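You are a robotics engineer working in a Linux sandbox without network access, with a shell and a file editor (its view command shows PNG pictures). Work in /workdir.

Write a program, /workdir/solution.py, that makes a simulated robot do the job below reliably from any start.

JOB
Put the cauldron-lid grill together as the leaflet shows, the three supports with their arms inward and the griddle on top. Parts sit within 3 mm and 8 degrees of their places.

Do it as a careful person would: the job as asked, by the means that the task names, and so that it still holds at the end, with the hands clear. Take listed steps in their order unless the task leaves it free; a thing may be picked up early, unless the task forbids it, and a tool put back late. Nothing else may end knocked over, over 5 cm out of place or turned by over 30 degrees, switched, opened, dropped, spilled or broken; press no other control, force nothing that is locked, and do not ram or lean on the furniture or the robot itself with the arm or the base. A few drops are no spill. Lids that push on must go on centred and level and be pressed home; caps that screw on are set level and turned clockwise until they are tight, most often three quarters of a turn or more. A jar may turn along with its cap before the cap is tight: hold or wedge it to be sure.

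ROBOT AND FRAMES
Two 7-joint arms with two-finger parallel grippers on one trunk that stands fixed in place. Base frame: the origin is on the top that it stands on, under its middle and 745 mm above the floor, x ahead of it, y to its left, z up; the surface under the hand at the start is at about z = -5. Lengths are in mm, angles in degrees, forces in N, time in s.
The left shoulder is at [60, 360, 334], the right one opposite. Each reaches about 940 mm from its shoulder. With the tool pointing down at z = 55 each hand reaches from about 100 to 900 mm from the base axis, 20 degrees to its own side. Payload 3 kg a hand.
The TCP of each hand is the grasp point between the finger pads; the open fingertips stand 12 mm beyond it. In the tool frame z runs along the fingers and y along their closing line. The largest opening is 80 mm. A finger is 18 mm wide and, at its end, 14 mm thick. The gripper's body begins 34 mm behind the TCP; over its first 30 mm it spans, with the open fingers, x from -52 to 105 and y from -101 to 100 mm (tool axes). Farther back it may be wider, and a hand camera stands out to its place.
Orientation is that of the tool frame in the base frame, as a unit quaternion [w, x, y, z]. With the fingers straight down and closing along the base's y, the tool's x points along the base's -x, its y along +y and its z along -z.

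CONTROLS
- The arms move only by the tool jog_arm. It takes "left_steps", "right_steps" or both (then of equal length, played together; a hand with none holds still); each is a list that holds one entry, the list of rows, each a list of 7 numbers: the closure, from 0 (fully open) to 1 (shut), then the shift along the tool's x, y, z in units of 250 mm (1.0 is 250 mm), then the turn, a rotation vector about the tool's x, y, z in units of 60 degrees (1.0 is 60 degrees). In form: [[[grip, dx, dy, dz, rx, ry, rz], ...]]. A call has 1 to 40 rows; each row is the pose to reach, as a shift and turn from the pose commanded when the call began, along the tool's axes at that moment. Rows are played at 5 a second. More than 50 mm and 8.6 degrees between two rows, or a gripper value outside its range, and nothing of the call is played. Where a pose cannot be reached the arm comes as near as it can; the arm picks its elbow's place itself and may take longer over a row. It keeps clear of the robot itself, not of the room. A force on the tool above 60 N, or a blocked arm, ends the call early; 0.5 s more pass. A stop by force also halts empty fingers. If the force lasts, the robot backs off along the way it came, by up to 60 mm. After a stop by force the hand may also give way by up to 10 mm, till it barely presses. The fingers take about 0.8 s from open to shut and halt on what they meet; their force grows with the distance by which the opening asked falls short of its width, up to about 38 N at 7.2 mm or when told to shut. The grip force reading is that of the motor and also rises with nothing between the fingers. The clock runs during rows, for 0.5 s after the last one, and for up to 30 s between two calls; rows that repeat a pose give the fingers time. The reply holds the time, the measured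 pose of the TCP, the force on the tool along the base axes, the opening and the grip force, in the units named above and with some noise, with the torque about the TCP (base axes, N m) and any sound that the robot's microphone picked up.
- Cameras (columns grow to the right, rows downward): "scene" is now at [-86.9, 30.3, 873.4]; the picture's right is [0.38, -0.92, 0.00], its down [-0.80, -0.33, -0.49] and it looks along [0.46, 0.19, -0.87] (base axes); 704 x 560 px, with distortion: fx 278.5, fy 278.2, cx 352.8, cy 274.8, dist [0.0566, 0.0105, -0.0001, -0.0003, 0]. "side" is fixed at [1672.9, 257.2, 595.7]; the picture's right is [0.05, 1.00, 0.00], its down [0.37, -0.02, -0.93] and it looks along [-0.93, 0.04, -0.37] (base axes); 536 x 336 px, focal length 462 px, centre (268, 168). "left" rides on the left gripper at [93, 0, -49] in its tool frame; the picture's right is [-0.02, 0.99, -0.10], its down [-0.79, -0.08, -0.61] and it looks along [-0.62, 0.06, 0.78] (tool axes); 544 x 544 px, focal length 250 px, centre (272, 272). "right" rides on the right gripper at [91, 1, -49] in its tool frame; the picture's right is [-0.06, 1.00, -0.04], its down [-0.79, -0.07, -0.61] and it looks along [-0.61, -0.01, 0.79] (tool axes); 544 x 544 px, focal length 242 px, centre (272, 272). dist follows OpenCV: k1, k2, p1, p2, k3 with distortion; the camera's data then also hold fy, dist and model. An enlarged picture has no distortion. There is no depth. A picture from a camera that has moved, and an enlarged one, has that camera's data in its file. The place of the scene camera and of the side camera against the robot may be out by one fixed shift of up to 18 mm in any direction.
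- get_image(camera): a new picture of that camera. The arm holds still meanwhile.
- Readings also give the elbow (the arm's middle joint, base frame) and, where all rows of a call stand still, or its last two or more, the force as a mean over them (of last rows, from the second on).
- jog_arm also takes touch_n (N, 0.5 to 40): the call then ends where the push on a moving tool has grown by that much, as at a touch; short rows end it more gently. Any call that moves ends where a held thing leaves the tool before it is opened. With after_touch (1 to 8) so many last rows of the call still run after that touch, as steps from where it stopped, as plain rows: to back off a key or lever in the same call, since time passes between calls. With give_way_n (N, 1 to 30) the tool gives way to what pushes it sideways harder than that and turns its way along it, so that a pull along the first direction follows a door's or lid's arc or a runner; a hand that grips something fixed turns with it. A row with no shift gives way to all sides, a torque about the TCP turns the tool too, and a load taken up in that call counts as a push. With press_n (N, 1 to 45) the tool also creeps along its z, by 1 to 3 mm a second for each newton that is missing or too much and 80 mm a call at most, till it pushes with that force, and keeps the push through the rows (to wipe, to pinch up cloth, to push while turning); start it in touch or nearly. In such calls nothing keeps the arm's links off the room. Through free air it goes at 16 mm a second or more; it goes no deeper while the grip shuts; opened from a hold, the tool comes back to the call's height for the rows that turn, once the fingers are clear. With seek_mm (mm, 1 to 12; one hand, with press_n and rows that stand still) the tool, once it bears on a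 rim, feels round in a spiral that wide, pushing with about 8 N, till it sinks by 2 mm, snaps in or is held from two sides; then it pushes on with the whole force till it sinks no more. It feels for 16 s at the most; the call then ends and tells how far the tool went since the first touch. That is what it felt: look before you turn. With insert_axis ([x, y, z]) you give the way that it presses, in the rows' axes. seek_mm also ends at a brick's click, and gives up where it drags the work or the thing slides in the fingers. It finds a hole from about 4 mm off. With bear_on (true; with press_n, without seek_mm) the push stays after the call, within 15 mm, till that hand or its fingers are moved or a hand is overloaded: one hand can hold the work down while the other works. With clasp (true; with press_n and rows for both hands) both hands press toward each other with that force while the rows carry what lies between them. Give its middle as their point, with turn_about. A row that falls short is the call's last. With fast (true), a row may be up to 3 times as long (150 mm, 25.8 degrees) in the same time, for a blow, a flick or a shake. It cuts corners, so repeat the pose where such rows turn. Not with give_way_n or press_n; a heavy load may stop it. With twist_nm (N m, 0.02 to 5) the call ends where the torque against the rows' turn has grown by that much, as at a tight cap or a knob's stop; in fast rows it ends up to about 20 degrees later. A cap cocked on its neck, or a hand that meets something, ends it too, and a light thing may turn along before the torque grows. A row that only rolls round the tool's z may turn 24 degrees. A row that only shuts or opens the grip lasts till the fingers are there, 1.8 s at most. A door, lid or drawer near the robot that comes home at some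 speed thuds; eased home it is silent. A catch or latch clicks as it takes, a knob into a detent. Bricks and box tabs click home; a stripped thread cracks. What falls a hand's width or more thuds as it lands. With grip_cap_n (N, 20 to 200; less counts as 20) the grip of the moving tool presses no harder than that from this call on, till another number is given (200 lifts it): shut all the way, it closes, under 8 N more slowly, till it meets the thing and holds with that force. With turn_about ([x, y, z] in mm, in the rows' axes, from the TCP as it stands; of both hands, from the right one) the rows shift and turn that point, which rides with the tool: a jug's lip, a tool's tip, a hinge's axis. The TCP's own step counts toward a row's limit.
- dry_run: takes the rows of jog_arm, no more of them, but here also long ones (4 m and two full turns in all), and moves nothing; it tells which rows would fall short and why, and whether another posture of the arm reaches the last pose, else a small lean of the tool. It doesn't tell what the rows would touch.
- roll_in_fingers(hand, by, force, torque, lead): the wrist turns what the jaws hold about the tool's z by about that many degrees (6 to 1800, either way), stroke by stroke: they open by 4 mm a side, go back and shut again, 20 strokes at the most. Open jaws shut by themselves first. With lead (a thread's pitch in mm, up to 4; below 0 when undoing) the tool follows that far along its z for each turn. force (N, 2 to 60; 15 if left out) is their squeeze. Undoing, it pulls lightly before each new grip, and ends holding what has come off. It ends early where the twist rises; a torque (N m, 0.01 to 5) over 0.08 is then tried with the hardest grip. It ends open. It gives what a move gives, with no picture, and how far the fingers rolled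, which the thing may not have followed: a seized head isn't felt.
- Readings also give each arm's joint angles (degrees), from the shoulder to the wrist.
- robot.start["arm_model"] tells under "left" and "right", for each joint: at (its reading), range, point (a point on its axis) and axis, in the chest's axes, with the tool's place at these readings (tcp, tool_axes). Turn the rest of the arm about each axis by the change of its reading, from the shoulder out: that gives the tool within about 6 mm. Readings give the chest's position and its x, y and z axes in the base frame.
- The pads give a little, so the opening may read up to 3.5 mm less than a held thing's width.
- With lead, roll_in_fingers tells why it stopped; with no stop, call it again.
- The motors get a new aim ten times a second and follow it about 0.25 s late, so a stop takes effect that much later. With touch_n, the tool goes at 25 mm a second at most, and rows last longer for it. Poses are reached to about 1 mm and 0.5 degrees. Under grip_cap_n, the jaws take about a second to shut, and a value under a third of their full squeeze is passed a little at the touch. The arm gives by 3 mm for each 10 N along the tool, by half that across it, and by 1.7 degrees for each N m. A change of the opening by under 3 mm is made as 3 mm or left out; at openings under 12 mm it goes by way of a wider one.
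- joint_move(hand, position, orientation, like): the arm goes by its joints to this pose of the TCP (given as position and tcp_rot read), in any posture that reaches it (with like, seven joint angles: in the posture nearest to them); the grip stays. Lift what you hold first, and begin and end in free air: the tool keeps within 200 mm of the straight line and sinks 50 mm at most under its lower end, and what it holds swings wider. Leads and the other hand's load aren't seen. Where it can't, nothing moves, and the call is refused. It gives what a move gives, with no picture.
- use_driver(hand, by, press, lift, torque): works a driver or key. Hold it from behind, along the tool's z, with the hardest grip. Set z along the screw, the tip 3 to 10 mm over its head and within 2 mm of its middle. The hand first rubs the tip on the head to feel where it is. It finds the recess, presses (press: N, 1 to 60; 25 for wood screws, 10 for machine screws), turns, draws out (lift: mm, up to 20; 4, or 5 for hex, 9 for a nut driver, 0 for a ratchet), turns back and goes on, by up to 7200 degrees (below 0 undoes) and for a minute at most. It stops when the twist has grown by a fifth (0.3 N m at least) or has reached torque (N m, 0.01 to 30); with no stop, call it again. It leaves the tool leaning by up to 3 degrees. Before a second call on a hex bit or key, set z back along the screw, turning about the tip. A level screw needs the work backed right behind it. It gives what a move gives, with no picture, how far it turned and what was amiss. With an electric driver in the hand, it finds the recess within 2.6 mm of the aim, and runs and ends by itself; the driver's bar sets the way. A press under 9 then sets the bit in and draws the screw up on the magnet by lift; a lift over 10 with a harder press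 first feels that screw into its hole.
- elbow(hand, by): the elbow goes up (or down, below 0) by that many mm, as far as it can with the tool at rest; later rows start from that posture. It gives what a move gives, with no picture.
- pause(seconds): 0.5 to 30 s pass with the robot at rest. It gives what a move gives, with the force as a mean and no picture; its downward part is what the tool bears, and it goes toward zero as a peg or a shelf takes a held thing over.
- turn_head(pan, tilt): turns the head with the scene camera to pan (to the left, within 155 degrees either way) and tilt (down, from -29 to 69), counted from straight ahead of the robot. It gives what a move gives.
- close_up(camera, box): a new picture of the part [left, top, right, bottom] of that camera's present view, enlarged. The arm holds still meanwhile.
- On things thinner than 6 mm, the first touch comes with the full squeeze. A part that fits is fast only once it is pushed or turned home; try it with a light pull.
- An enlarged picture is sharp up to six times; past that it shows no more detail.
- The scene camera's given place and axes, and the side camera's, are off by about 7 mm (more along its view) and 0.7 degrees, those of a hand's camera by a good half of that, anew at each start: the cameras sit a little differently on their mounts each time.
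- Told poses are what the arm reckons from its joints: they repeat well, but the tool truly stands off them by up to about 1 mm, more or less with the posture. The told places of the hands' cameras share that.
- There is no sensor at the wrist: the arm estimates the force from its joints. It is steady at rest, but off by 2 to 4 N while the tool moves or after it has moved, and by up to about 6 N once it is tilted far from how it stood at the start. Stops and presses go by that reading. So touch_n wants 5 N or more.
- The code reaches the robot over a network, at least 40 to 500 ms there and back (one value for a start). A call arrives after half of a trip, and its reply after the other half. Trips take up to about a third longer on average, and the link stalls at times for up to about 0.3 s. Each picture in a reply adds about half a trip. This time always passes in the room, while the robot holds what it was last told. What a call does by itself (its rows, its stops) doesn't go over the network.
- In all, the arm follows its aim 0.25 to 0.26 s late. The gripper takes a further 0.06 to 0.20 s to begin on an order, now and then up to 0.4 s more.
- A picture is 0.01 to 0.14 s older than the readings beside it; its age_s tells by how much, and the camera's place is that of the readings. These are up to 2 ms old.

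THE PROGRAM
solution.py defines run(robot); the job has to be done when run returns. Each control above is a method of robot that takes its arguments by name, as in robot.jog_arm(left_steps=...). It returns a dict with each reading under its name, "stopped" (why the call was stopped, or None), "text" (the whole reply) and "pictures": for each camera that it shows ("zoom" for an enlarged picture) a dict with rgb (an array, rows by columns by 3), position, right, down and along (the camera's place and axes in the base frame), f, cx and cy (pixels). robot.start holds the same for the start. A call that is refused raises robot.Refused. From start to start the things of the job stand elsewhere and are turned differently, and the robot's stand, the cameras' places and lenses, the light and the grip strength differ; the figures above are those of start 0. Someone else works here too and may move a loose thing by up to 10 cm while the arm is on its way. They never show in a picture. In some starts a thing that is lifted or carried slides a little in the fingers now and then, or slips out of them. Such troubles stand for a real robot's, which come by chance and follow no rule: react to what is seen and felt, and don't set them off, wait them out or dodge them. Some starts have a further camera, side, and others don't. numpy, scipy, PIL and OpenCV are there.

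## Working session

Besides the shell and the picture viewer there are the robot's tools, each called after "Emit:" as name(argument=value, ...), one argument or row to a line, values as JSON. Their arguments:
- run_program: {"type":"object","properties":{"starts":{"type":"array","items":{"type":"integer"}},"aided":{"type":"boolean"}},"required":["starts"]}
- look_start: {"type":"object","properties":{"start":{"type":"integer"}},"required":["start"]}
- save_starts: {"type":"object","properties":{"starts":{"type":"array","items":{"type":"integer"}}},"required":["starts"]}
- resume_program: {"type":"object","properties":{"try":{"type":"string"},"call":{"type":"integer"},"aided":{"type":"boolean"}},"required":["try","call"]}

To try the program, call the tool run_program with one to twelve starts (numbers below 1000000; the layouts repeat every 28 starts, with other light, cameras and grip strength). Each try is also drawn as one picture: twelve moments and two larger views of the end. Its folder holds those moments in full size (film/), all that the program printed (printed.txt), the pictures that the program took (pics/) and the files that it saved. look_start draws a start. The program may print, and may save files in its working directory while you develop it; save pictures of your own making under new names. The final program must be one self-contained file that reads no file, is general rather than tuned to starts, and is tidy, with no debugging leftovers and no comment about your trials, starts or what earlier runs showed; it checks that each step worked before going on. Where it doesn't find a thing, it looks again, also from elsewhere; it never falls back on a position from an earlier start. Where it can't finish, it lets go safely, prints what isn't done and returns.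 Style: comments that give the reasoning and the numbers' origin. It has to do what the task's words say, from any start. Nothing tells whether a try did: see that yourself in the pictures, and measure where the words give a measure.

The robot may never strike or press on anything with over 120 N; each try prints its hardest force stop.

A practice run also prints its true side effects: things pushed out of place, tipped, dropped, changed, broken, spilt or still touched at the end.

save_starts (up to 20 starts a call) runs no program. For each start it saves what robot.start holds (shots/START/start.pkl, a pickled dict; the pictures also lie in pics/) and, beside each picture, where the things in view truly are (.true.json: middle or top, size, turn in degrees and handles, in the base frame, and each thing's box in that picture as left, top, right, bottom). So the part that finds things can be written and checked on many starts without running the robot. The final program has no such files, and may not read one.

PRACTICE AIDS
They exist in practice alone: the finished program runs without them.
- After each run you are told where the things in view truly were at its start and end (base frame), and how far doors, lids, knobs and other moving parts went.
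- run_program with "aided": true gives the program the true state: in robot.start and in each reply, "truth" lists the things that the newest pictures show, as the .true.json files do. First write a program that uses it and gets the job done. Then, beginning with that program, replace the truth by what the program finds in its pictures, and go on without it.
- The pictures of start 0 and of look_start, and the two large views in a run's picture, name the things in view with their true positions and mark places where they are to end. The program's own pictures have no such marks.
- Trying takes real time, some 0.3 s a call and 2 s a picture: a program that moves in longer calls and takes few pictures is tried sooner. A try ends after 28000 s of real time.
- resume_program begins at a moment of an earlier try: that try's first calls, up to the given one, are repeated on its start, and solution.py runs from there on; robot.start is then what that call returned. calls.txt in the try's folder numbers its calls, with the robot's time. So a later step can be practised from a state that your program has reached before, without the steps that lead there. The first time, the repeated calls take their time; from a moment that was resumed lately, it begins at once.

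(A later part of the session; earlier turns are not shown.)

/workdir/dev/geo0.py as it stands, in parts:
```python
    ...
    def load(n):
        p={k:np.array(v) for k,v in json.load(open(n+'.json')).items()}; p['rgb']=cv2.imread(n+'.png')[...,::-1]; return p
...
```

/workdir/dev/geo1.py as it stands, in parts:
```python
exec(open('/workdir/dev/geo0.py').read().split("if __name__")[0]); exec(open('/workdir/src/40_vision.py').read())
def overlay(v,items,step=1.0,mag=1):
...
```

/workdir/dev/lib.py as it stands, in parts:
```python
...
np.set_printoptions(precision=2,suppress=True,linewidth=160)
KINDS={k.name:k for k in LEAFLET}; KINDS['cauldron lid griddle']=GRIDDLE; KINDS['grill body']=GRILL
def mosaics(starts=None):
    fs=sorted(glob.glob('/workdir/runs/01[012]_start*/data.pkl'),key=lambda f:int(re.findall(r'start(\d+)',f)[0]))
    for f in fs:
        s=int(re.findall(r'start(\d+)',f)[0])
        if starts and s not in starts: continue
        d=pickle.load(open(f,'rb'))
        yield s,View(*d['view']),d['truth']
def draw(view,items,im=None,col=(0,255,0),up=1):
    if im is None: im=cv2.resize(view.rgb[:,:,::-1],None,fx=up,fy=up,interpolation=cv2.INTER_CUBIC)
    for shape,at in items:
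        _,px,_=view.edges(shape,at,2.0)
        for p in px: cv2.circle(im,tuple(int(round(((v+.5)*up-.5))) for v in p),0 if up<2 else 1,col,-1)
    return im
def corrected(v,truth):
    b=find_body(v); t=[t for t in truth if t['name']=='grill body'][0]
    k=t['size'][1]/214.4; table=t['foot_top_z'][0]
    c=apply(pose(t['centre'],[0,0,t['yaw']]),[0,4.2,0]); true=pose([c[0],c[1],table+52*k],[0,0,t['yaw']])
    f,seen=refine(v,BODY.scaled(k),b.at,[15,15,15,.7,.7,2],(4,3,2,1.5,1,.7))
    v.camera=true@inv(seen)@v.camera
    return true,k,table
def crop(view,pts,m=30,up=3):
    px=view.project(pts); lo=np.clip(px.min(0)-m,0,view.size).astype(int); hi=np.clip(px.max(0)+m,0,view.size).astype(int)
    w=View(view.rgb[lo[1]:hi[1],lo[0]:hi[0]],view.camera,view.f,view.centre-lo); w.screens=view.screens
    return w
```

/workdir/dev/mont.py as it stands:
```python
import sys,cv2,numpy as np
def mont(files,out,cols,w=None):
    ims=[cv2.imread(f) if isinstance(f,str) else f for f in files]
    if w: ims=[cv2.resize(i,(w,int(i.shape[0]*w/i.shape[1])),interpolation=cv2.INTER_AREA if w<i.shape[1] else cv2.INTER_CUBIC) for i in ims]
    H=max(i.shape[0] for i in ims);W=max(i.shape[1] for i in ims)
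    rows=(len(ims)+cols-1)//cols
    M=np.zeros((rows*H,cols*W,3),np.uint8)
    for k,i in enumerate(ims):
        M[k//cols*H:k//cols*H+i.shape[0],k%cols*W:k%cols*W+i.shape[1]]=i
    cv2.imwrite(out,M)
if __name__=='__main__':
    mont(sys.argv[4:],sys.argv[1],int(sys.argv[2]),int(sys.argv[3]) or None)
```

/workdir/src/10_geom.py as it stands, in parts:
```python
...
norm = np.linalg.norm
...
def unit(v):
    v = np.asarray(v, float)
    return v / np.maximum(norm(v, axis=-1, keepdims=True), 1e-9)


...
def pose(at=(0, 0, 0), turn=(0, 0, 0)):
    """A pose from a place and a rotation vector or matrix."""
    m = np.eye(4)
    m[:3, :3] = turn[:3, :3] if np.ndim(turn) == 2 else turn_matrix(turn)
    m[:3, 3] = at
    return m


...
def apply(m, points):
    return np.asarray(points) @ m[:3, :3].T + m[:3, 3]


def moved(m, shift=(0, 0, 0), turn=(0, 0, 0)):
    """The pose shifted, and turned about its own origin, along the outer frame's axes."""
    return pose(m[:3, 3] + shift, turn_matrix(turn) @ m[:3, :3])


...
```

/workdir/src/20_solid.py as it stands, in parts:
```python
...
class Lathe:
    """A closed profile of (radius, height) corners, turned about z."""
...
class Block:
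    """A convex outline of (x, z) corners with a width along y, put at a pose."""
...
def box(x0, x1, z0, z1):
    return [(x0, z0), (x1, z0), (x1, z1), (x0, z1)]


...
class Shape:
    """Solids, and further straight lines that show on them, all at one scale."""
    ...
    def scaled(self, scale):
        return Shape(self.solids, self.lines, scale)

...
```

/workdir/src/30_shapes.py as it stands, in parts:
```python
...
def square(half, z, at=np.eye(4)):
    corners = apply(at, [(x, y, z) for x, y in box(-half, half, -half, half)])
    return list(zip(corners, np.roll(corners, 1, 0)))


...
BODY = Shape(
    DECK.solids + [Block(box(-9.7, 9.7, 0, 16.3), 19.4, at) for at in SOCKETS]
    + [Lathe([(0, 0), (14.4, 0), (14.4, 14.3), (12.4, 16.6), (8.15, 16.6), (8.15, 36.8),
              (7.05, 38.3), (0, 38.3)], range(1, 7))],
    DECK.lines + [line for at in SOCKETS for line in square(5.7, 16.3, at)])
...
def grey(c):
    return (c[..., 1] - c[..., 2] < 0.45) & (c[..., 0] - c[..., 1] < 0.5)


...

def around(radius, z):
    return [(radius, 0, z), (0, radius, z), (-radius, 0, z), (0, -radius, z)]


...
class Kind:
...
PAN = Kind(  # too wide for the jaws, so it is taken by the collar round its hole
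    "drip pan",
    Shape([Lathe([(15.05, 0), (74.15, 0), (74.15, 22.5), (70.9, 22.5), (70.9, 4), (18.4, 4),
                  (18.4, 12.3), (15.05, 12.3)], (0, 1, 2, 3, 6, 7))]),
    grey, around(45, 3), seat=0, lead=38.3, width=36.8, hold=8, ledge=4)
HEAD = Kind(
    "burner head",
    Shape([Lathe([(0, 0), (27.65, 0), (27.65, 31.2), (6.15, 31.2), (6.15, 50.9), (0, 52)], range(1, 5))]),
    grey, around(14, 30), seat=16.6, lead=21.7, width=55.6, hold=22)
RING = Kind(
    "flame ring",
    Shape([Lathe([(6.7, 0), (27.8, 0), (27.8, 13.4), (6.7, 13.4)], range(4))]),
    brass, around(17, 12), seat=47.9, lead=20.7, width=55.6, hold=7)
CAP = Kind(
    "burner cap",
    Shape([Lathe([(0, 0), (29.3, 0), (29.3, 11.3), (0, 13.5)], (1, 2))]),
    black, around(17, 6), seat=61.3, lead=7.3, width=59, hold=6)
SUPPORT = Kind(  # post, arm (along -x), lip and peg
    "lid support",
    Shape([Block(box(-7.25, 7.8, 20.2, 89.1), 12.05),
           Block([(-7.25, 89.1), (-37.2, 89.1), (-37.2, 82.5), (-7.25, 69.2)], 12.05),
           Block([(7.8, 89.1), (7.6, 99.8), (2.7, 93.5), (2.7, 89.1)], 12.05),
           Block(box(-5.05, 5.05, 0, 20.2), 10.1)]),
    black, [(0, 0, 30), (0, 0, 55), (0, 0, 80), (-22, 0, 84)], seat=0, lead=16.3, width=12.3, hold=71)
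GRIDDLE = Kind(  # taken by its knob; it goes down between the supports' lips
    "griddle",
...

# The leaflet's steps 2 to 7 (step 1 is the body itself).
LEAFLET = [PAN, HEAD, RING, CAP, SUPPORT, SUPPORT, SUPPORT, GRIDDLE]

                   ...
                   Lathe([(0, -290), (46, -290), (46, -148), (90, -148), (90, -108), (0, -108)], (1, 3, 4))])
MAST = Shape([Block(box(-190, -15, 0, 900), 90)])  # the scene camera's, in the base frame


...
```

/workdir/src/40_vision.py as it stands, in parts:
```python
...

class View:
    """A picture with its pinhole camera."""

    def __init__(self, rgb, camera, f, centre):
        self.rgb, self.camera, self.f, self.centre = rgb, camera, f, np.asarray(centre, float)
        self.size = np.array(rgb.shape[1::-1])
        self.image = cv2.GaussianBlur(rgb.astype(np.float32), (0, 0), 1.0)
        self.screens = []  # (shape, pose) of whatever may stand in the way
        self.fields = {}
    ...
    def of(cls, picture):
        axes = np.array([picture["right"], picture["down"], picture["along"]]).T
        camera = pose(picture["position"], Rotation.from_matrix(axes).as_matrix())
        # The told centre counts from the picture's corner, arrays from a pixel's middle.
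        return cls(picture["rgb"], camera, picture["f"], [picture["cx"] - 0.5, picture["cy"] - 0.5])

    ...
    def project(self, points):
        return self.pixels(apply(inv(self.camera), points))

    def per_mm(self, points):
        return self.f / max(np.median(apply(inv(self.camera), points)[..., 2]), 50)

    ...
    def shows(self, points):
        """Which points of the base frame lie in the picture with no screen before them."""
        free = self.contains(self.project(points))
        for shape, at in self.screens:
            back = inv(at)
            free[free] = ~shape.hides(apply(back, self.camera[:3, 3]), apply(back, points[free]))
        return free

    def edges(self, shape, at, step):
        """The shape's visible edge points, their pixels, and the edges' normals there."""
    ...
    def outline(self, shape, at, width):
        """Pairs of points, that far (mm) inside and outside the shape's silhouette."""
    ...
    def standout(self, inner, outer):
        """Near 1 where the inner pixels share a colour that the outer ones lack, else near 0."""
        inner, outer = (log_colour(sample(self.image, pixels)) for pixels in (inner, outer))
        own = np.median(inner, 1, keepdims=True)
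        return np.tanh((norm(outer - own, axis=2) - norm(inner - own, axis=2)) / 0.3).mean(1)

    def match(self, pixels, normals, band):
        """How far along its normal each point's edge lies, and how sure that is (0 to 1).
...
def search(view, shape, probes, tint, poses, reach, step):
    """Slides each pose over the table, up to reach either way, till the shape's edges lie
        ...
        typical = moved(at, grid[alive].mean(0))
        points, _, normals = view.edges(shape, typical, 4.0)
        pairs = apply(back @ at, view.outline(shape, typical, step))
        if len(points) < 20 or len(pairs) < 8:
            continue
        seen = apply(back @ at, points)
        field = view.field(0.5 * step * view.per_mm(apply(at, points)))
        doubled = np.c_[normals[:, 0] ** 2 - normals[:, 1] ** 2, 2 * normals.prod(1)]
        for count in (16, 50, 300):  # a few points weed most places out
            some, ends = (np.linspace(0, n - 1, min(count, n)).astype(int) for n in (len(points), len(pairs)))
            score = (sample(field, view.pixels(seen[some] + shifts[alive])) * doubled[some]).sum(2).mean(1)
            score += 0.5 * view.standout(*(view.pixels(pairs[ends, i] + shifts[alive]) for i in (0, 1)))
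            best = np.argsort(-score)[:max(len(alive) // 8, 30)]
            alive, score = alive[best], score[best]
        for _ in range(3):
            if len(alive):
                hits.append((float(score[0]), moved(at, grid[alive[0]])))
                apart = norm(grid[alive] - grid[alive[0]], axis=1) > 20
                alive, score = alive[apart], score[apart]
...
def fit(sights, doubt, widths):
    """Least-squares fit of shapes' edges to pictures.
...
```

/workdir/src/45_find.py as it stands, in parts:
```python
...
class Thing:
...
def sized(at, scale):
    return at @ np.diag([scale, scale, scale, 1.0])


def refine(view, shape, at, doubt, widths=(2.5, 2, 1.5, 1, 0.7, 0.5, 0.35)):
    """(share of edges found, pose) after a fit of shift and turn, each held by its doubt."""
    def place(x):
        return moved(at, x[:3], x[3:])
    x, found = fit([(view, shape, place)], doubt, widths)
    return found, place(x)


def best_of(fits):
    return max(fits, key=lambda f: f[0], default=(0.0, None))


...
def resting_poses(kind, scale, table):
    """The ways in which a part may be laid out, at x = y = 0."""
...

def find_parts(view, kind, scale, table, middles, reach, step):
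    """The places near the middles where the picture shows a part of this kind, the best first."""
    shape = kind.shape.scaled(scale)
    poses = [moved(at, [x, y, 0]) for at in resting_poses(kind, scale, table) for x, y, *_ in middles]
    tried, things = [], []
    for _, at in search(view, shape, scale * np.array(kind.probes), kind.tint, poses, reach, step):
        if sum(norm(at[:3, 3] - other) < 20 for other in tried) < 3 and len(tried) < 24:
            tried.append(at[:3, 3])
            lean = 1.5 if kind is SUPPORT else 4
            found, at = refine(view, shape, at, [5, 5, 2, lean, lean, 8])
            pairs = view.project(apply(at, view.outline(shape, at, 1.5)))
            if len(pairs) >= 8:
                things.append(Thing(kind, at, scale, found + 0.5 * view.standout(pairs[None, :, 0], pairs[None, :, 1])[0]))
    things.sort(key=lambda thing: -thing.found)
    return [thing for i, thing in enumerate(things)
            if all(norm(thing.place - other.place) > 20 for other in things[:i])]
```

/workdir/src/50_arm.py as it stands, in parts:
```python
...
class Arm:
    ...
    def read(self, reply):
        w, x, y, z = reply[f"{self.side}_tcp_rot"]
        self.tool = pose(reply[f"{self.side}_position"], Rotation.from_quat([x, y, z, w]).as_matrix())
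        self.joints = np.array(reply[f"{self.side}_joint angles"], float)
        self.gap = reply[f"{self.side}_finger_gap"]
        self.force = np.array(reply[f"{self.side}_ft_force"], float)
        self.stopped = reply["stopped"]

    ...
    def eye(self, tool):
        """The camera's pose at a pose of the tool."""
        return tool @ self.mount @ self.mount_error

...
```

View /workdir/dev/m.png

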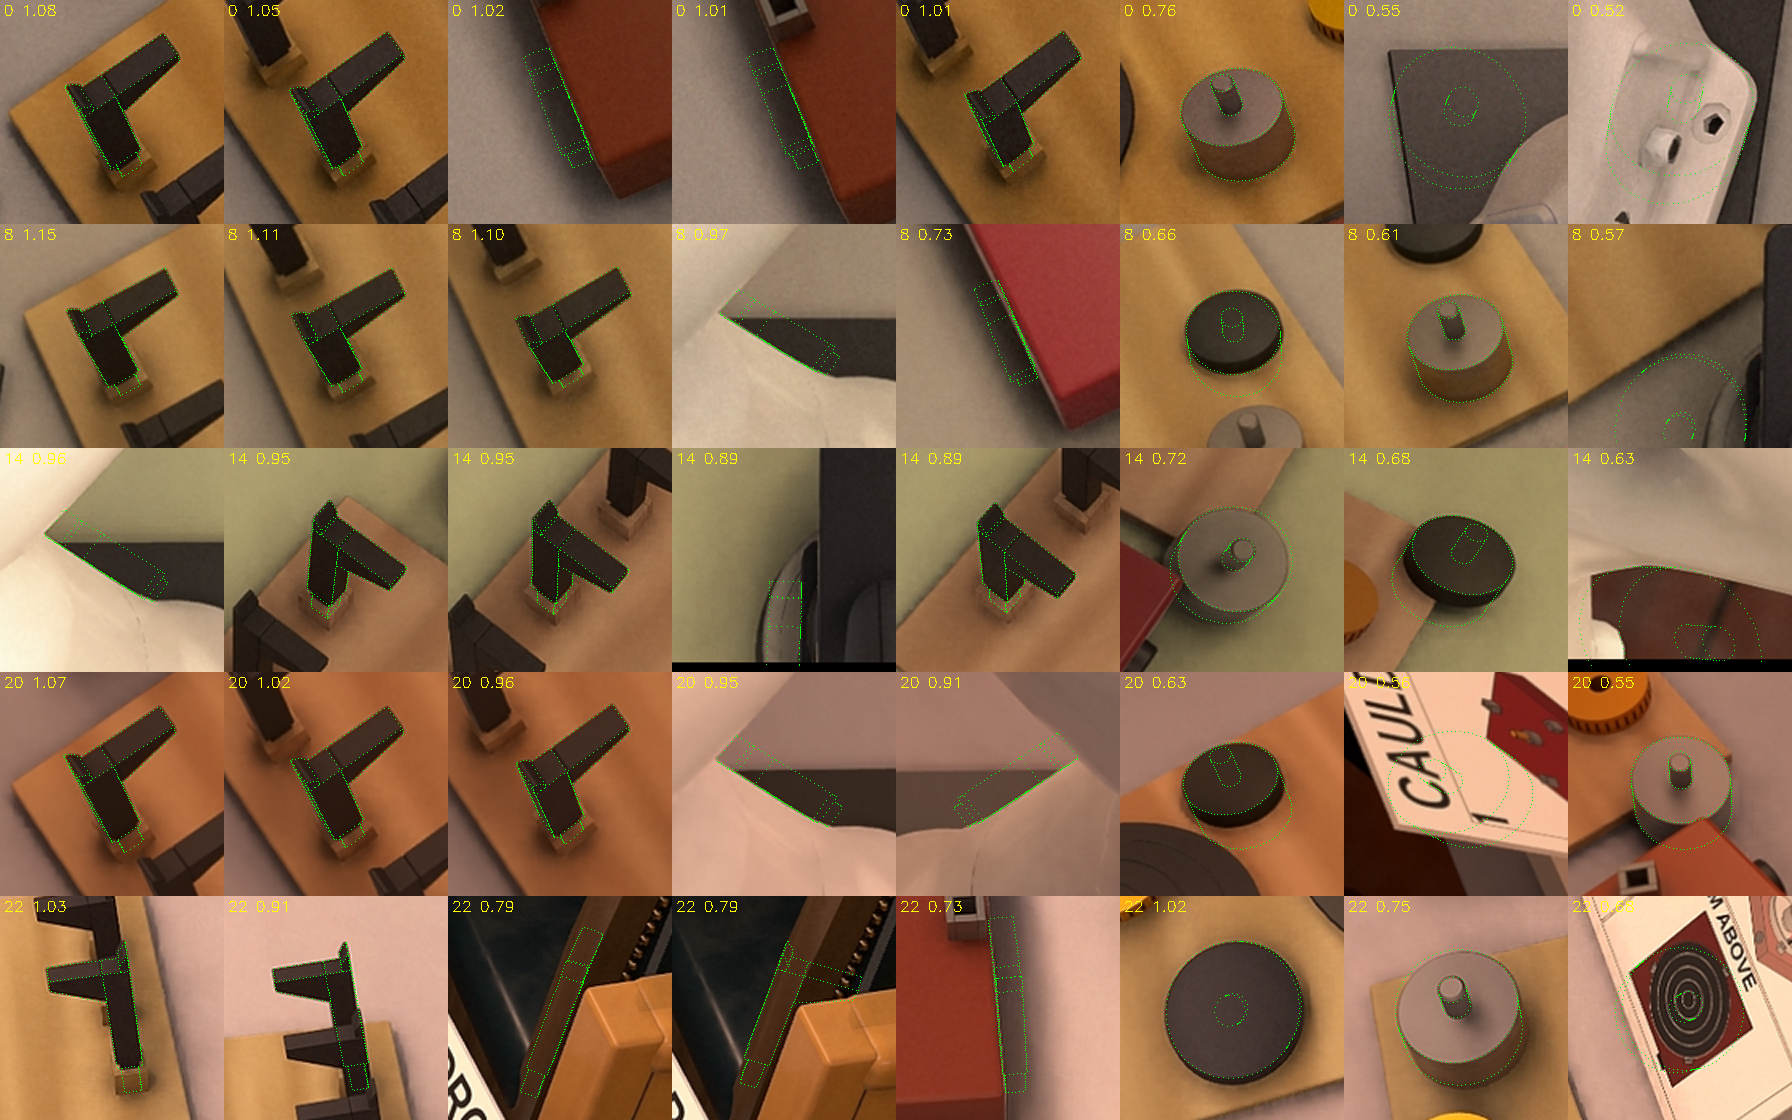

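```bash
cd /workdir && grep leaflet dev/summ.txt | head -32 | cut -c1-120 | head -12; cat > dev/t5.py <<'E'
exec(open('/workdir/dev/lib.py').read())
ims=[]
for s,v,truth in mosaics([2,22]):
    b,k,table=corrected(v,truth)
    t=[t for t in pickle.load(open(glob.glob('runs/01[12]_start%d/data.pkl'%s)[0],'rb'))['truth0'] if t['name']=='grill leaflet'][0]
    L,W,H=t['size']; print(t,k)
    sh=Shape([Block([(-W/2,0),(W/2,0),(W/2,H)],L)])
    at=pose([*t['centre'][:2],table],[0,0,t['yaw']+90])
    w=crop(v,apply(at,sh.points),30)
    ims.append(draw(w,[(sh,at)],up=2))
for s in range(32):
    st=pickle.load(open('shots/%d/start.pkl'%s,'rb'))
    if 'side' in st['pictures']: print(s,np.round(st['pictures']['side']['position']),end='; ')
mont(ims,'dev/m.png',2,650)
E
python3 dev/t5.py
```

```text
    grill leaflet          [395.0, 565.0, 121.0] [399.0, 183.0, 252.0] 34.0 0 [-5.0, 248.0] 
    grill leaflet          [389.0, 578.0, 122.0] [408.0, 187.0, 258.0] 38.0 0 [-6.0, 251.0] 
    grill leaflet          [656.0, 434.0, 124.0] [405.0, 186.0, 256.0] 12.0 0 [-3.0, 252.0] 
    grill leaflet          [450.0, 546.0, 124.0] [407.0, 187.0, 257.0] 31.0 0 [-5.0, 252.0] 
    grill leaflet          [762.0, 133.0, 127.0] [426.0, 195.0, 269.0] -14.0 0 [-7.0, 261.0] 
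    grill leaflet          [468.0, 591.0, 117.0] [398.0, 183.0, 252.0] 37.0 0 [-8.0, 243.0] 
    grill leaflet          [747.0, 440.0, 125.0] [413.0, 189.0, 261.0] 7.0 0 [-5.0, 255.0] 
    grill leaflet          [744.0, -97.0, 118.0] [397.0, 182.0, 251.0] -32.0 0 [-8.0, 243.0] 
    grill leaflet          [373.0, 596.0, 124.0] [406.0, 186.0, 257.0] 32.0 0 [-4.0, 252.0] 
    grill leaflet          [741.0, 124.0, 116.0] [395.0, 181.0, 250.0] -14.0 0 [-8.0, 241.0] 
    grill leaflet          [767.0, -92.0, 127.0] [412.0, 189.0, 260.0] -35.0 0 [-4.0, 257.0] 
    grill leaflet          [802.0, 161.0, 125.0] [424.0, 194.0, 268.0] -9.0 0 [-8.0, 259.0] 
{'name': 'grill leaflet', 'centre': [656.0, 434.0, 124.0], 'size': [405.0, 186.0, 256.0], 'yaw': 12.0, 'tilt': 0, 'foot_top_z': [-3.0, 252.0]} 1.0167910447761195
{'name': 'grill leaflet', 'centre': [419.0, -205.0, 113.0], 'size': [389.0, 178.0, 246.0], 'yaw': -164.0, 'tilt': 0, 'foot_top_z': [-9.0, 236.0]} 1.0354477611940298
0 [1673.  257.  596.]; 1 [1195.  621.  448.]; 2 [1682. -193.  612.]; 3 [1402.  135.  358.]; 4 [1058. -950.  410.]; 5 [ 232. -622.  393.]; 6 [1488. -170.  324.]; 7 [1060. -873.  487.]; 8 [1307.  287.  544.]; 9 [1512. -750.  493.]; 10 [ 1376. -1446.   832.]; 11 [1492. -832.  618.]; 12 [  544. -1094.   518.]; 13 [1357.  -12.  380.]; 14 [  919. -1350.   495.]; 15 [1215.  524.  442.]; 16 [1690.  158.  445.]; 17 [1428.  114.  409.]; 18 [1339.  -98.  532.]; 19 [1776. -126.  502.]; 20 [1316.   90.  508.]; 21 [1350.  187.  387.]; 22 [1197.  707.  361.]; 23 [1447.  194.  425.]; 24 [1569. -222.  632.]; 25 [1700.   72.  418.]; 26 [  728. -1079.   334.]; 27 [1327.  366.  452.]; 28 [1726.  299.  450.]; 29 [1311.  139.  407.]; 30 [1398. -113.  441.]; 31 [1676.  466.  516.]; 
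```

View /workdir/dev/m.png

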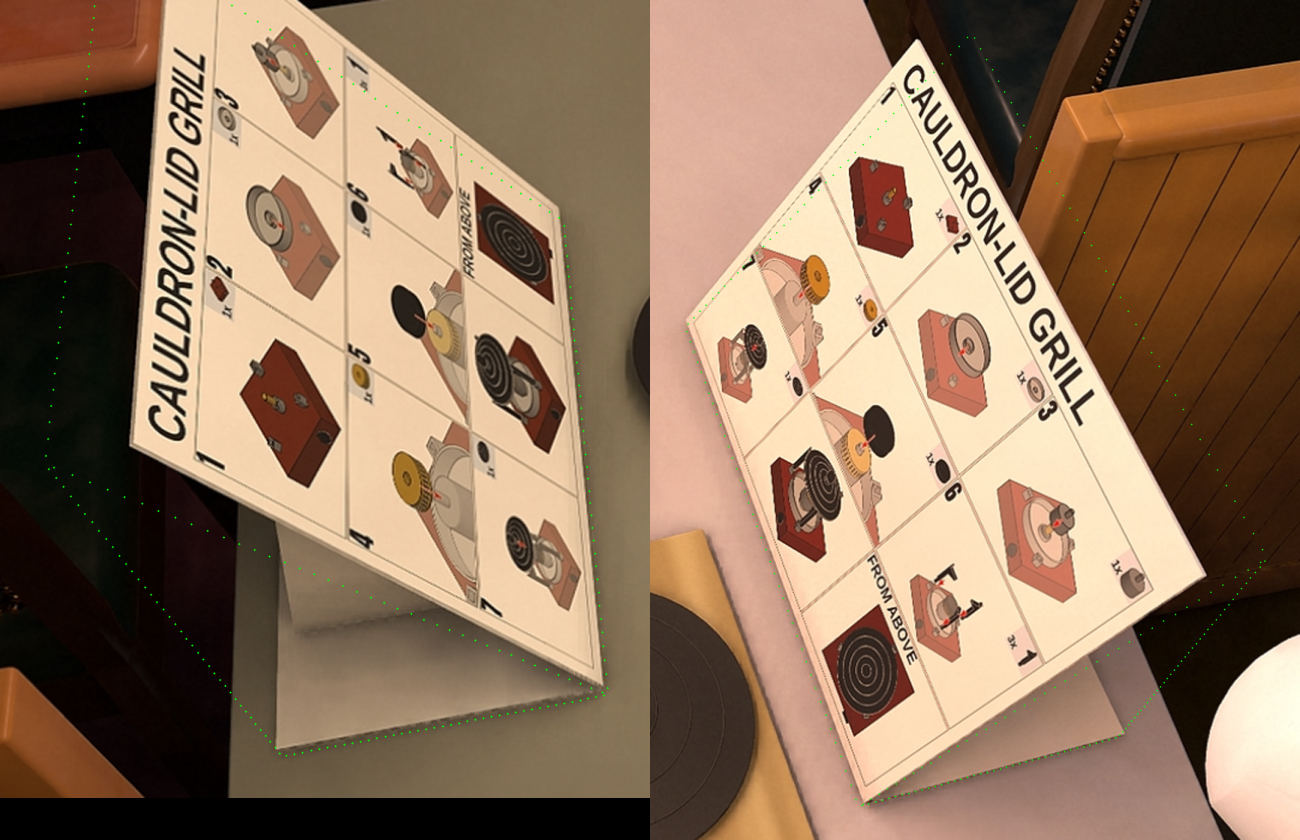

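```bash
cd /workdir && cat > dev/t5.py <<'E'
exec(open('/workdir/dev/lib.py').read())
ims=[]
for s in (12,26,22):
    st=pickle.load(open('shots/%d/start.pkl'%s,'rb'))
    v=View.of(st['pictures']['side'])
    w=crop(v,np.array([[-250,0,0],[200,0,0],[-250,0,900],[200,0,900]]),10)
    im=draw(w,[],up=4)
    for x in range(-200,151,50):
        for z in range(0,900,50):
            p=(w.project(np.array([x,0,z]))+.5)*4
            cv2.circle(im,tuple(p.astype(int)),2 if x==0 else 1,(0,255,0),-1)
    ims.append(im)
mont(ims,'dev/m.png',3)
E
python3 dev/t5.py
```

```text
(no output)
```

View /workdir/dev/m.png

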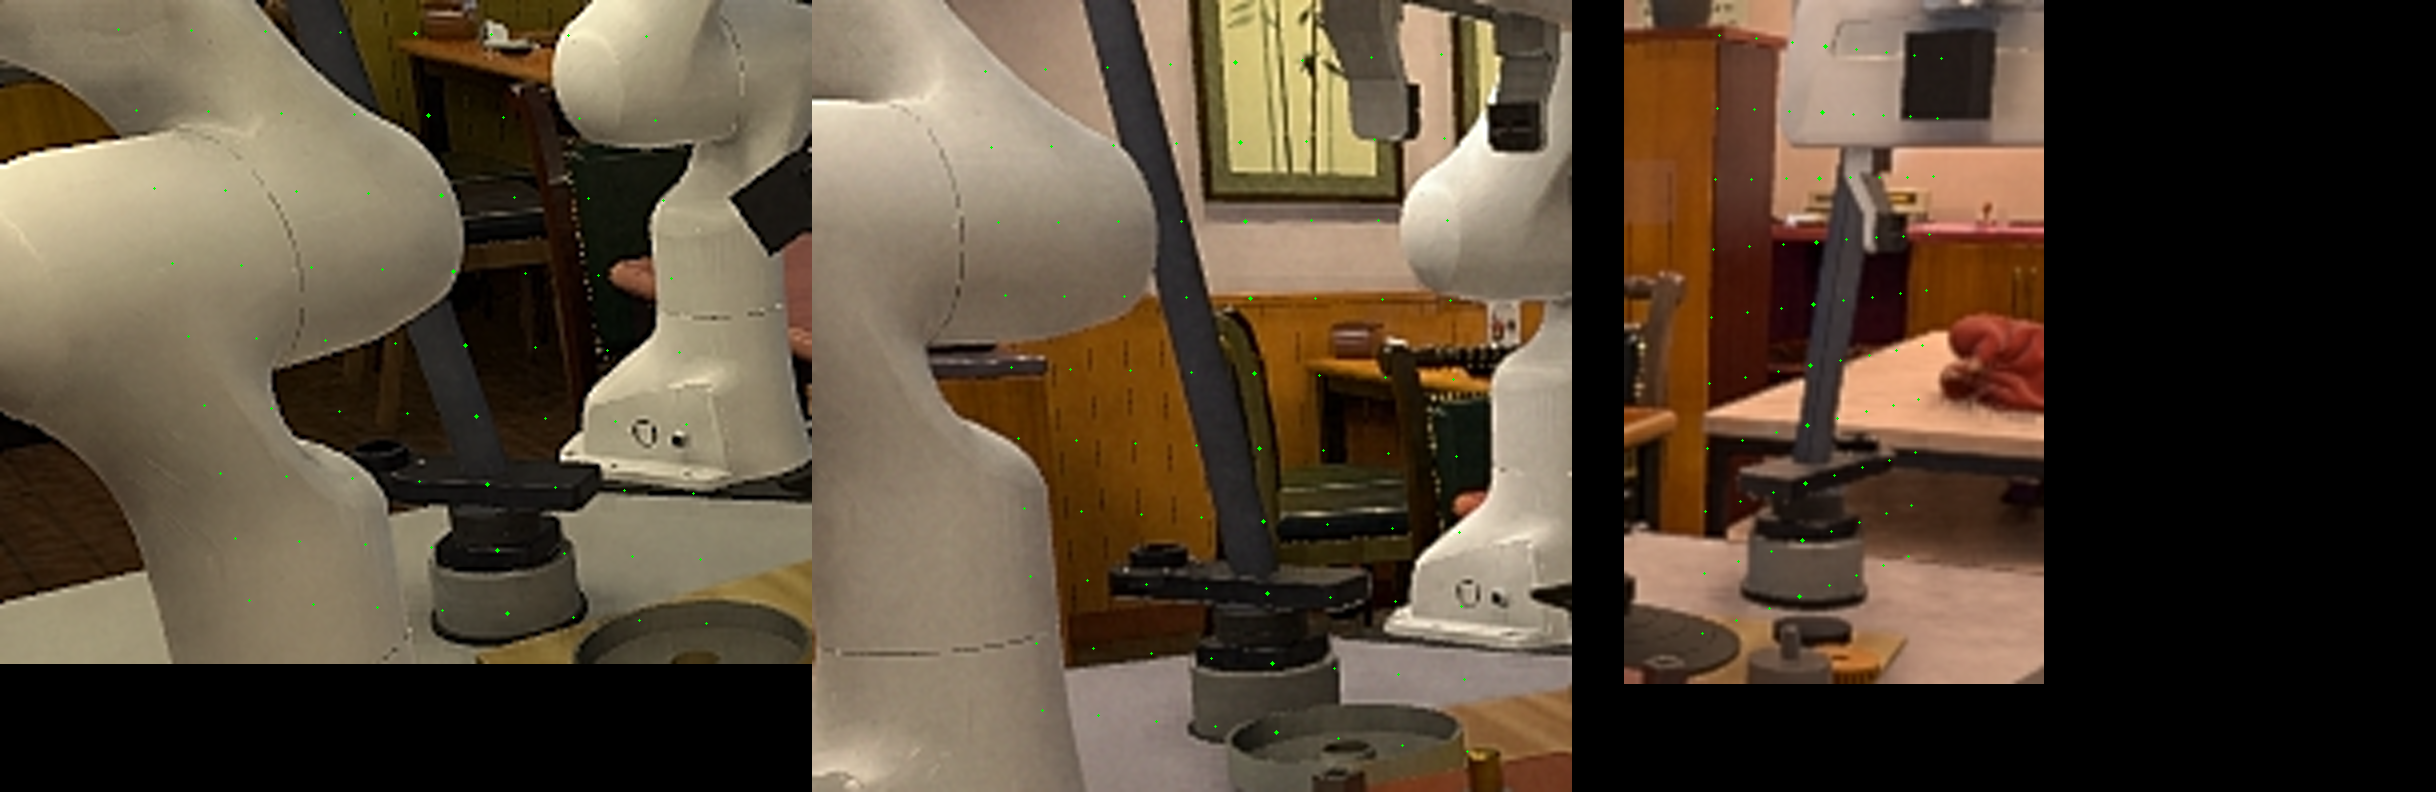

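```bash
cd /workdir
python3 - <<'E'
p='/workdir/src/30_shapes.py'; s=open(p).read()
s=s.replace('''MAST = Shape([Block(box(-190, -15, 0, 900), 90)])  # the scene camera's, in the base frame
''','''MAST = Shape([Lathe([(0, 0), (50, 0), (50, 90), (0, 90)], (1, 2)),  # the scene camera's, facing ahead
              Block(box(-112, 70, 90, 118), 56),
              Block([(-28, 118), (12, 118), (-60, 800), (-200, 800)], 36)])
ARM_BASE = Shape([Lathe([(0, 0), (100, 0), (100, 410), (0, 410)], (1, 2))])
''')
s=s.replace('''def around(radius, z):''','''def pale(c):
    return grey(c) & (c.mean(-1) > np.log(100))


def around(radius, z):''')
s=s.replace('''# The leaflet's steps 2 to 7 (step 1 is the body itself).
LEAFLET = [''','''LEAFLET = Kind(  # a sloping card on a stand; its origin is the middle of its lower edge
    "leaflet",
    Shape([Block([(0, 0), (186, 0), (148, 256)], 405, shows=False)],
          square(1, pose([74, 0, 128], [0, -60, 0]) @ np.diag([148, 202.5, 1, 1]))),
    pale, [(0.578 * z, y, z) for z in (8, 70) for y in (-190, -70, 60, 190)])

# The leaflet's steps 2 to 7 (step 1 is the body itself).
STEPS = [''')
s=s.replace('''GRIDDLE = Kind(  #''','''PEGLESS = Shape(SUPPORT.shape.solids[:3])  # what shows of a support in its holder or socket
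GRIDDLE = Kind(  #''')
open(p,'w').write(s)

p='/workdir/src/40_vision.py'; s=open(p).read()
s=s.replace('''class View:''','''def balanced(directions, count):
    """Indices that pick all directions about equally often, so that a shape's short
    sides count as much as its long ones and a mere long line is not taken for it."""
    weight = np.cumsum(1 / (2 + (np.maximum(directions @ directions.T, 0) ** 4).sum(1)))
    return np.searchsorted(weight, weight[-1] * (np.arange(count) + 0.5) / count)


class View:''')
s=s.replace('''        for count in (16, 50, 300):  # a few points weed most places out
            some, ends = (np.linspace(0, n - 1, min(count, n)).astype(int) for n in (len(points), len(pairs)))
''','''        outward = unit(pairs[:, 1] - pairs[:, 0])
        for count in (16, 50, 200):  # a few points weed most places out
            some, ends = balanced(doubled, count), balanced(outward, count)
''')
open(p,'w').write(s)

p='/workdir/src/45_find.py'; s=open(p).read()
s=s[:s.index("def find_parts(")]+'''def likeness(view, shape, at):
    """How well the picture bears the shape out: about 1 for a part in plain sight."""
    points, pixels, normals = view.edges(shape, at, 2.0)
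    pairs = view.project(apply(at, view.outline(shape, at, 1.5)))
    if len(points) < 20 or len(pairs) < 8:
        return 0.0
    sure = view.match(pixels, normals, max(0.4 * view.per_mm(apply(at, points)), 1.0))[1]
    some = balanced(np.c_[normals[:, 0] ** 2 - normals[:, 1] ** 2, 2 * normals.prod(1)], 400)
    pairs = pairs[balanced(unit(pairs[:, 1] - pairs[:, 0]), 200)]
    in_sight = view.shows(apply(at, shape.points)).mean()
    return (sure[some].mean() + 0.5 * view.standout(pairs[None, :, 0], pairs[None, :, 1])[0]) * in_sight ** 0.25


def find_parts(view, kind, scale, poses, middles, reach, step):
    """The places near the middles where the picture shows a part of this kind, the best first."""
    shape = (PEGLESS if kind is SUPPORT and poses[0][2, 2] > 0.9 else kind.shape).scaled(scale)
    poses = [moved(at, [x, y, 0]) for at in poses for x, y, *_ in middles]
    tried, things = [], []
    for _, at in search(view, shape, scale * np.array(kind.probes), kind.tint, poses, reach, step):
        if sum(norm(at[:3, 3] - other) < 20 for other in tried) < 3 and len(tried) < 24:
            tried.append(at[:3, 3])
            lean = 1.5 if kind is SUPPORT else 4
            at = refine(view, shape, at, [5, 5, 2, lean, lean, 8])[1]
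            things.append(Thing(kind, at, scale, likeness(view, shape, at)))
    things.sort(key=lambda thing: -thing.found)
    return [thing for i, thing in enumerate(things)
            if all(norm(thing.place - other.place) > 20 for other in things[:i])]


def find_leaflet(view, middle, table):
    """The leaflet's stand, as an obstacle. It has a size of its own."""
    poses = [sized(pose([*middle[:2], table], [0, 0, yaw]) @ pose([300, 0, 0]), scale)
             for yaw in range(0, 360, 3) for scale in (0.96, 1.0, 1.04)]  # it faces the work
    fits = []
    for _, at in search(view, LEAFLET.shape, LEAFLET.probes, pale, poses, 420, 10)[:6]:
        def place(x, at=at):
            return sized(moved(at, [x[0], x[1], 0], [0, 0, x[2]]), 1 + x[3])
        x, found = fit([(view, LEAFLET.shape, place)], [10, 10, 3, 0.04], (6, 5, 4, 3, 2.5))
        fits.append((found, place(x)))
    found, at = best_of(fits)
    scale = norm(at[:, 0])
    return Thing(LEAFLET, sized(at, 1 / scale), scale, found)


'''
open(p,'w').write(s)
E
sed -i 's/for k in LEAFLET}/for k in STEPS}/; s/yield s,View(\*d\[.view.\]),d\[.truth.\]/yield s,View(*d["view"]),d.get("truth0",d["truth"])/' dev/lib.py
cat > dev/t3.py <<'E'
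exec(open('/workdir/dev/lib.py').read())
starts=[int(a) for a in sys.argv[1:]]
for s,v,truth in mosaics(starts):
    b,k,table=corrected(v,truth); c=b[:3,3]
    print(s,end=' ')
    t0=time.time(); l=find_leaflet(v,c,table); t=[t for t in truth if t['name']=='grill leaflet'][0]
    print('leaf %.2f'%l.found,(apply(l.at,[93*l.scale,0,0])-t['centre'])[:2].round(),'%.0fs'%(time.time()-t0),end=';')
    v.screens=[(BODY.scaled(k),b),(MAST,np.eye(4)),(ARM_BASE,pose([60,360,0])),(ARM_BASE,pose([60,-360,0]))]
    mids=[c[:2]+[x,y] for x in range(-480,481,240) for y in range(-480,481,240) if np.hypot(x,y)<600]
    for kind in (GRIDDLE,PAN,SUPPORT,HEAD,RING,CAP):
        t0=time.time()
        th=find_parts(v,kind,k,resting_poses(kind,k,table),mids,120,3)
        T=[np.array(t['centre']) for t in truth if KINDS.get(t['name']) is kind]
        out=[]
        for x in th[:len(T)+1]:
            P=x.shape.points; cc=apply(x.at,(P.min(0)+P.max(0))/2)
            d=min(norm(cc-t) for t in T)
            out.append('%.2f%s'%(x.found,'(%.0f)'%d if d<22 else 'X'))
        print('',kind.name[-4:],*out,'%.0fs'%(time.time()-t0),end=';')
    print()
E
export OMP_NUM_THREADS=1; (python3 dev/t3.py 0 1 2 3 4 5 6 7 8 9 > /tmp/a.txt &  python3 dev/t3.py 10 11 12 14 17 19 20 22 25 > /tmp/b.txt; wait); cat /tmp/a.txt /tmp/b.txt
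```

```text
Traceback (most recent call last):
  File "/workdir/dev/t3.py", line 1, in <module>
    exec(open('/workdir/dev/lib.py').read())
    ~~~~^^^^^^^^^^^^^^^^^^^^^^^^^^^^^^^^^^^^
  File "<string>", line 4, in <module>
  File "/workdir/src/30_shapes.py", line 97, in <module>
    square(1, pose([74, 0, 128], [0, -60, 0]) @ np.diag([148, 202.5, 1, 1]))),
    ~~~~~~^^^^^^^^^^^^^^^^^^^^^^^^^^^^^^^^^^^^^^^^^^^^^^^^^^^^^^^^^^^^^^^^^^
  File "/workdir/src/30_shapes.py", line 7, in square
    corners = apply(at, [(x, y, z) for x, y in box(-half, half, -half, half)])
  File "/workdir/src/10_geom.py", line 45, in apply
    return np.asarray(points) @ m[:3, :3].T + m[:3, 3]
           ~~~~~~~~~~^^^^^^^^
ValueError: setting an array element with a sequence. The requested array has an inhomogeneous shape after 2 dimensions. The detected shape was (4, 3) + inhomogeneous part.
Traceback (most recent call last):
  File "/workdir/dev/t3.py", line 1, in <module>
    exec(open('/workdir/dev/lib.py').read())
    ~~~~^^^^^^^^^^^^^^^^^^^^^^^^^^^^^^^^^^^^
  File "<string>", line 4, in <module>
  File "/workdir/src/30_shapes.py", line 97, in <module>
    square(1, pose([74, 0, 128], [0, -60, 0]) @ np.diag([148, 202.5, 1, 1]))),
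    ~~~~~~^^^^^^^^^^^^^^^^^^^^^^^^^^^^^^^^^^^^^^^^^^^^^^^^^^^^^^^^^^^^^^^^^^
  File "/workdir/src/30_shapes.py", line 7, in square
    corners = apply(at, [(x, y, z) for x, y in box(-half, half, -half, half)])
  File "/workdir/src/10_geom.py", line 45, in apply
    return np.asarray(points) @ m[:3, :3].T + m[:3, 3]
           ~~~~~~~~~~^^^^^^^^
ValueError: setting an array element with a sequence. The requested array has an inhomogeneous shape after 2 dimensions. The detected shape was (4, 3) + inhomogeneous part.
```

```bash
cd /workdir && sed -i 's/square(1, pose(\[74/square(1, 0, pose([74/' src/30_shapes.py
export OMP_NUM_THREADS=1; (python3 dev/t3.py 0 1 2 3 4 5 6 7 8 9 > /tmp/a.txt &  python3 dev/t3.py 10 11 12 14 17 19 20 22 25 > /tmp/b.txt 2>/dev/null; wait); cat /tmp/a.txt /tmp/b.txt
```

```text
0 leaf 0.45 [-249. -425.] 10s; ddle 0.86(11) 0.27X 4s;  pan 0.38X 0.30X 10s; port 0.65X 0.62X 0.56X 0.38X 6s; head 0.76(1) 0.46X 7s; ring 1.14(15) 0.44X 2s;  cap 1.05(4) 0.50X 3s;
1 leaf 0.42 [-226. -424.] 9s; ddle 0.92(3) 0.27X 4s;  pan 1.02(2) 0.40X 10s; port 1.16(3) 0.93(3) 0.49X 0.41X 6s; head 0.86(3) 0.63X 8s; ring 1.02(19) 1s;  cap 1.32(3) 0.80X 2s;
2 leaf 0.88 [6. 3.] 7s; ddle 0.99(4) 0.26X 5s;  pan 1.03(12) 0.42X 10s; port 1.16(3) 0.74(3) 0.62X 0.56X 7s; head 0.94(3) 0.67X 7s; ring 1.21(20) 0.42X 1s;  cap 1.09(5) 0.81X 3s;
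3 leaf 0.88 [-0.  8.] 7s; ddle 0.93(4) 0.29X 3s;  pan 1.00(3) 0.41X 9s; port 1.24(3) 1.23(4) 0.90(3) 0.51X 5s; head 1.01(7) 0.68X 7s; ring 1.18(1) 0.43X 2s;  cap 1.32(4) 0.66X 2s;
4 leaf 0.89 [3. 0.] 8s; ddle 0.96(4) 0.34X 6s;  pan 0.96(4) 0.43X 11s; port 1.16(1) 1.16(1) 0.65X 0.31X 8s; head 0.80(2) 0.74X 8s; ring 0.93(8) 0.48X 2s;  cap 1.23(16) 0.75X 4s;
5 leaf 0.91 [-0.  3.] 7s; ddle 1.04(3) 0.23X 4s;  pan 0.96(1) 0.30X 8s; port 0.67X 0.56X 0.55X 0.54X 5s; head 0.87(1) 0.75X 6s; ring 0.91(15) 0.43X 2s;  cap 1.30(15) 0.84X 2s;
6 leaf 0.90 [ 5. -0.] 7s; ddle 0.93(16) 0.33X 5s;  pan 1.07(5) 0.43X 12s; port 1.18(2) 1.18(3) 1.16(3) 0.60X 10s; head 0.90(4) 0.79X 9s; ring 0.97(19) 0.40X 1s;  cap 1.06(4) 0.83X 4s;
7 leaf 0.87 [3. 3.] 7s; ddle 0.82(4) 0.30X 4s;  pan 0.65(14) 0.41X 8s; port 0.95(2) 0.63X 0.45X 0.39X 6s; head 0.92(2) 0.74X 7s; ring 1.05(17) 0.47X 2s;  cap 1.35(16) 0.57X 2s;
8 leaf 0.34 [-173. -681.] 8s; ddle 0.91(3) 0.23X 5s;  pan 1.13(2) 0.44X 11s; port 1.24(2) 0.97(3) 0.74X 0.55X 11s; head 0.64X 0.49X 10s; ring 1.13(2) 0.30X 1s;  cap 1.20(15) 0.51X 4s;
9 leaf 0.85 [1. 3.] 10s; ddle 0.90(4) 0.26X 5s;  pan 0.40X 0.26X 10s; port 0.82(1) 0.68X 0.67X 0.62X 8s; head 1.01(3) 0.72X 9s; ring 1.13(9) 0.41(19) 1s;  cap 1.23(10) 0.56X 3s;
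10 leaf 0.86 [ 5. -2.] 10s; ddle 0.97(3) 0.34X 4s;  pan 0.43X 0.40X 10s; port 1.07(2) 1.07(3) 1.03(4) 0.68X 7s; head 0.85(5) 0.79X 8s; ring 1.06(4) 0.39X 3s;  cap 1.12(4) 0.86X 3s;
11 leaf 0.91 [2. 2.] 8s; ddle 0.95(3) 0.27X 4s;  pan 1.19(2) 0.44X 10s; port 1.10(2) 1.09(2) 1.06(2) 0.57X 6s; head 0.85(1) 0.68X 7s; ring 1.03(2) 0.52X 4s;  cap 1.35(15) 0.59X 2s;
12 leaf 0.83 [ 3. -2.] 7s; ddle 0.99(3) 0.24X 4s;  pan 0.41X 0.40X 8s; port 1.07(1) 1.06(1) 0.68X 0.66X 6s; head 0.98(1) 0.60X 6s; ring 1.09(8) 0.38X 2s;  cap 1.27(2) 0.61X 2s;
14 leaf 0.83 [4. 1.] 9s; ddle 0.91(7) 0.30X 3s;  pan 0.43X 0.41X 9s; port 0.95(2) 0.61X 0.37X 0.36X 7s; head 0.76X 0.66(4) 8s; ring 0.98(3) 0.62X 2s;  cap 1.09(3) 0.57X 3s;
17 leaf 0.88 [4. 2.] 7s; ddle 0.99(4) 0.26X 5s;  pan 1.00(2) 0.36X 11s; port 1.19(1) 1.16(2) 0.65X 0.60X 9s; head 0.79(2) 0.72X 8s; ring 0.97(16) 0.50X 2s;  cap 1.22(18) 0.68X 4s;
19 leaf 0.88 [-0.  3.] 8s; ddle 0.88(4) 0.31X 5s;  pan 0.43X 0.39X 10s; port 0.63X 0.59X 0.58X 0.55X 9s; head 0.97(2) 0.46X 8s; ring 1.11(15) 0.47X 1s;  cap 1.20(4) 0.58X 4s;
20 leaf 0.91 [6. 6.] 8s; ddle 0.84(10) 0.22X 3s;  pan 0.38X 0.34X 9s; port 0.34X 0.33X 0.07X 0.00(3) 5s; head 0.70(2) 0.69X 7s; ring 1.00(17) 0.33X 2s;  cap 1.21(5) 0.55X 2s;
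22 leaf 0.88 [ 2. -1.] 8s; ddle 0.93(4) 0.26X 4s;  pan 0.68(4) 0.40X 11s; port 1.03(7) 0.98(5) 0.83(7) 0.73X 8s; head 0.72(5) 0.61X 9s; ring 0.43X 0.38X 2s;  cap 0.68X 0.60X 3s;
25 leaf 0.42 [-259. -404.] 8s; ddle 0.96(2) 0.27X 3s;  pan 0.37X 0.35X 8s; port 0.55X 0.50X 0.42X 0.42X 5s; head 0.96(3) 0.62X 7s; ring 0.81(15) 0.56X 2s;  cap 1.18(5) 0.53X 2s;
```

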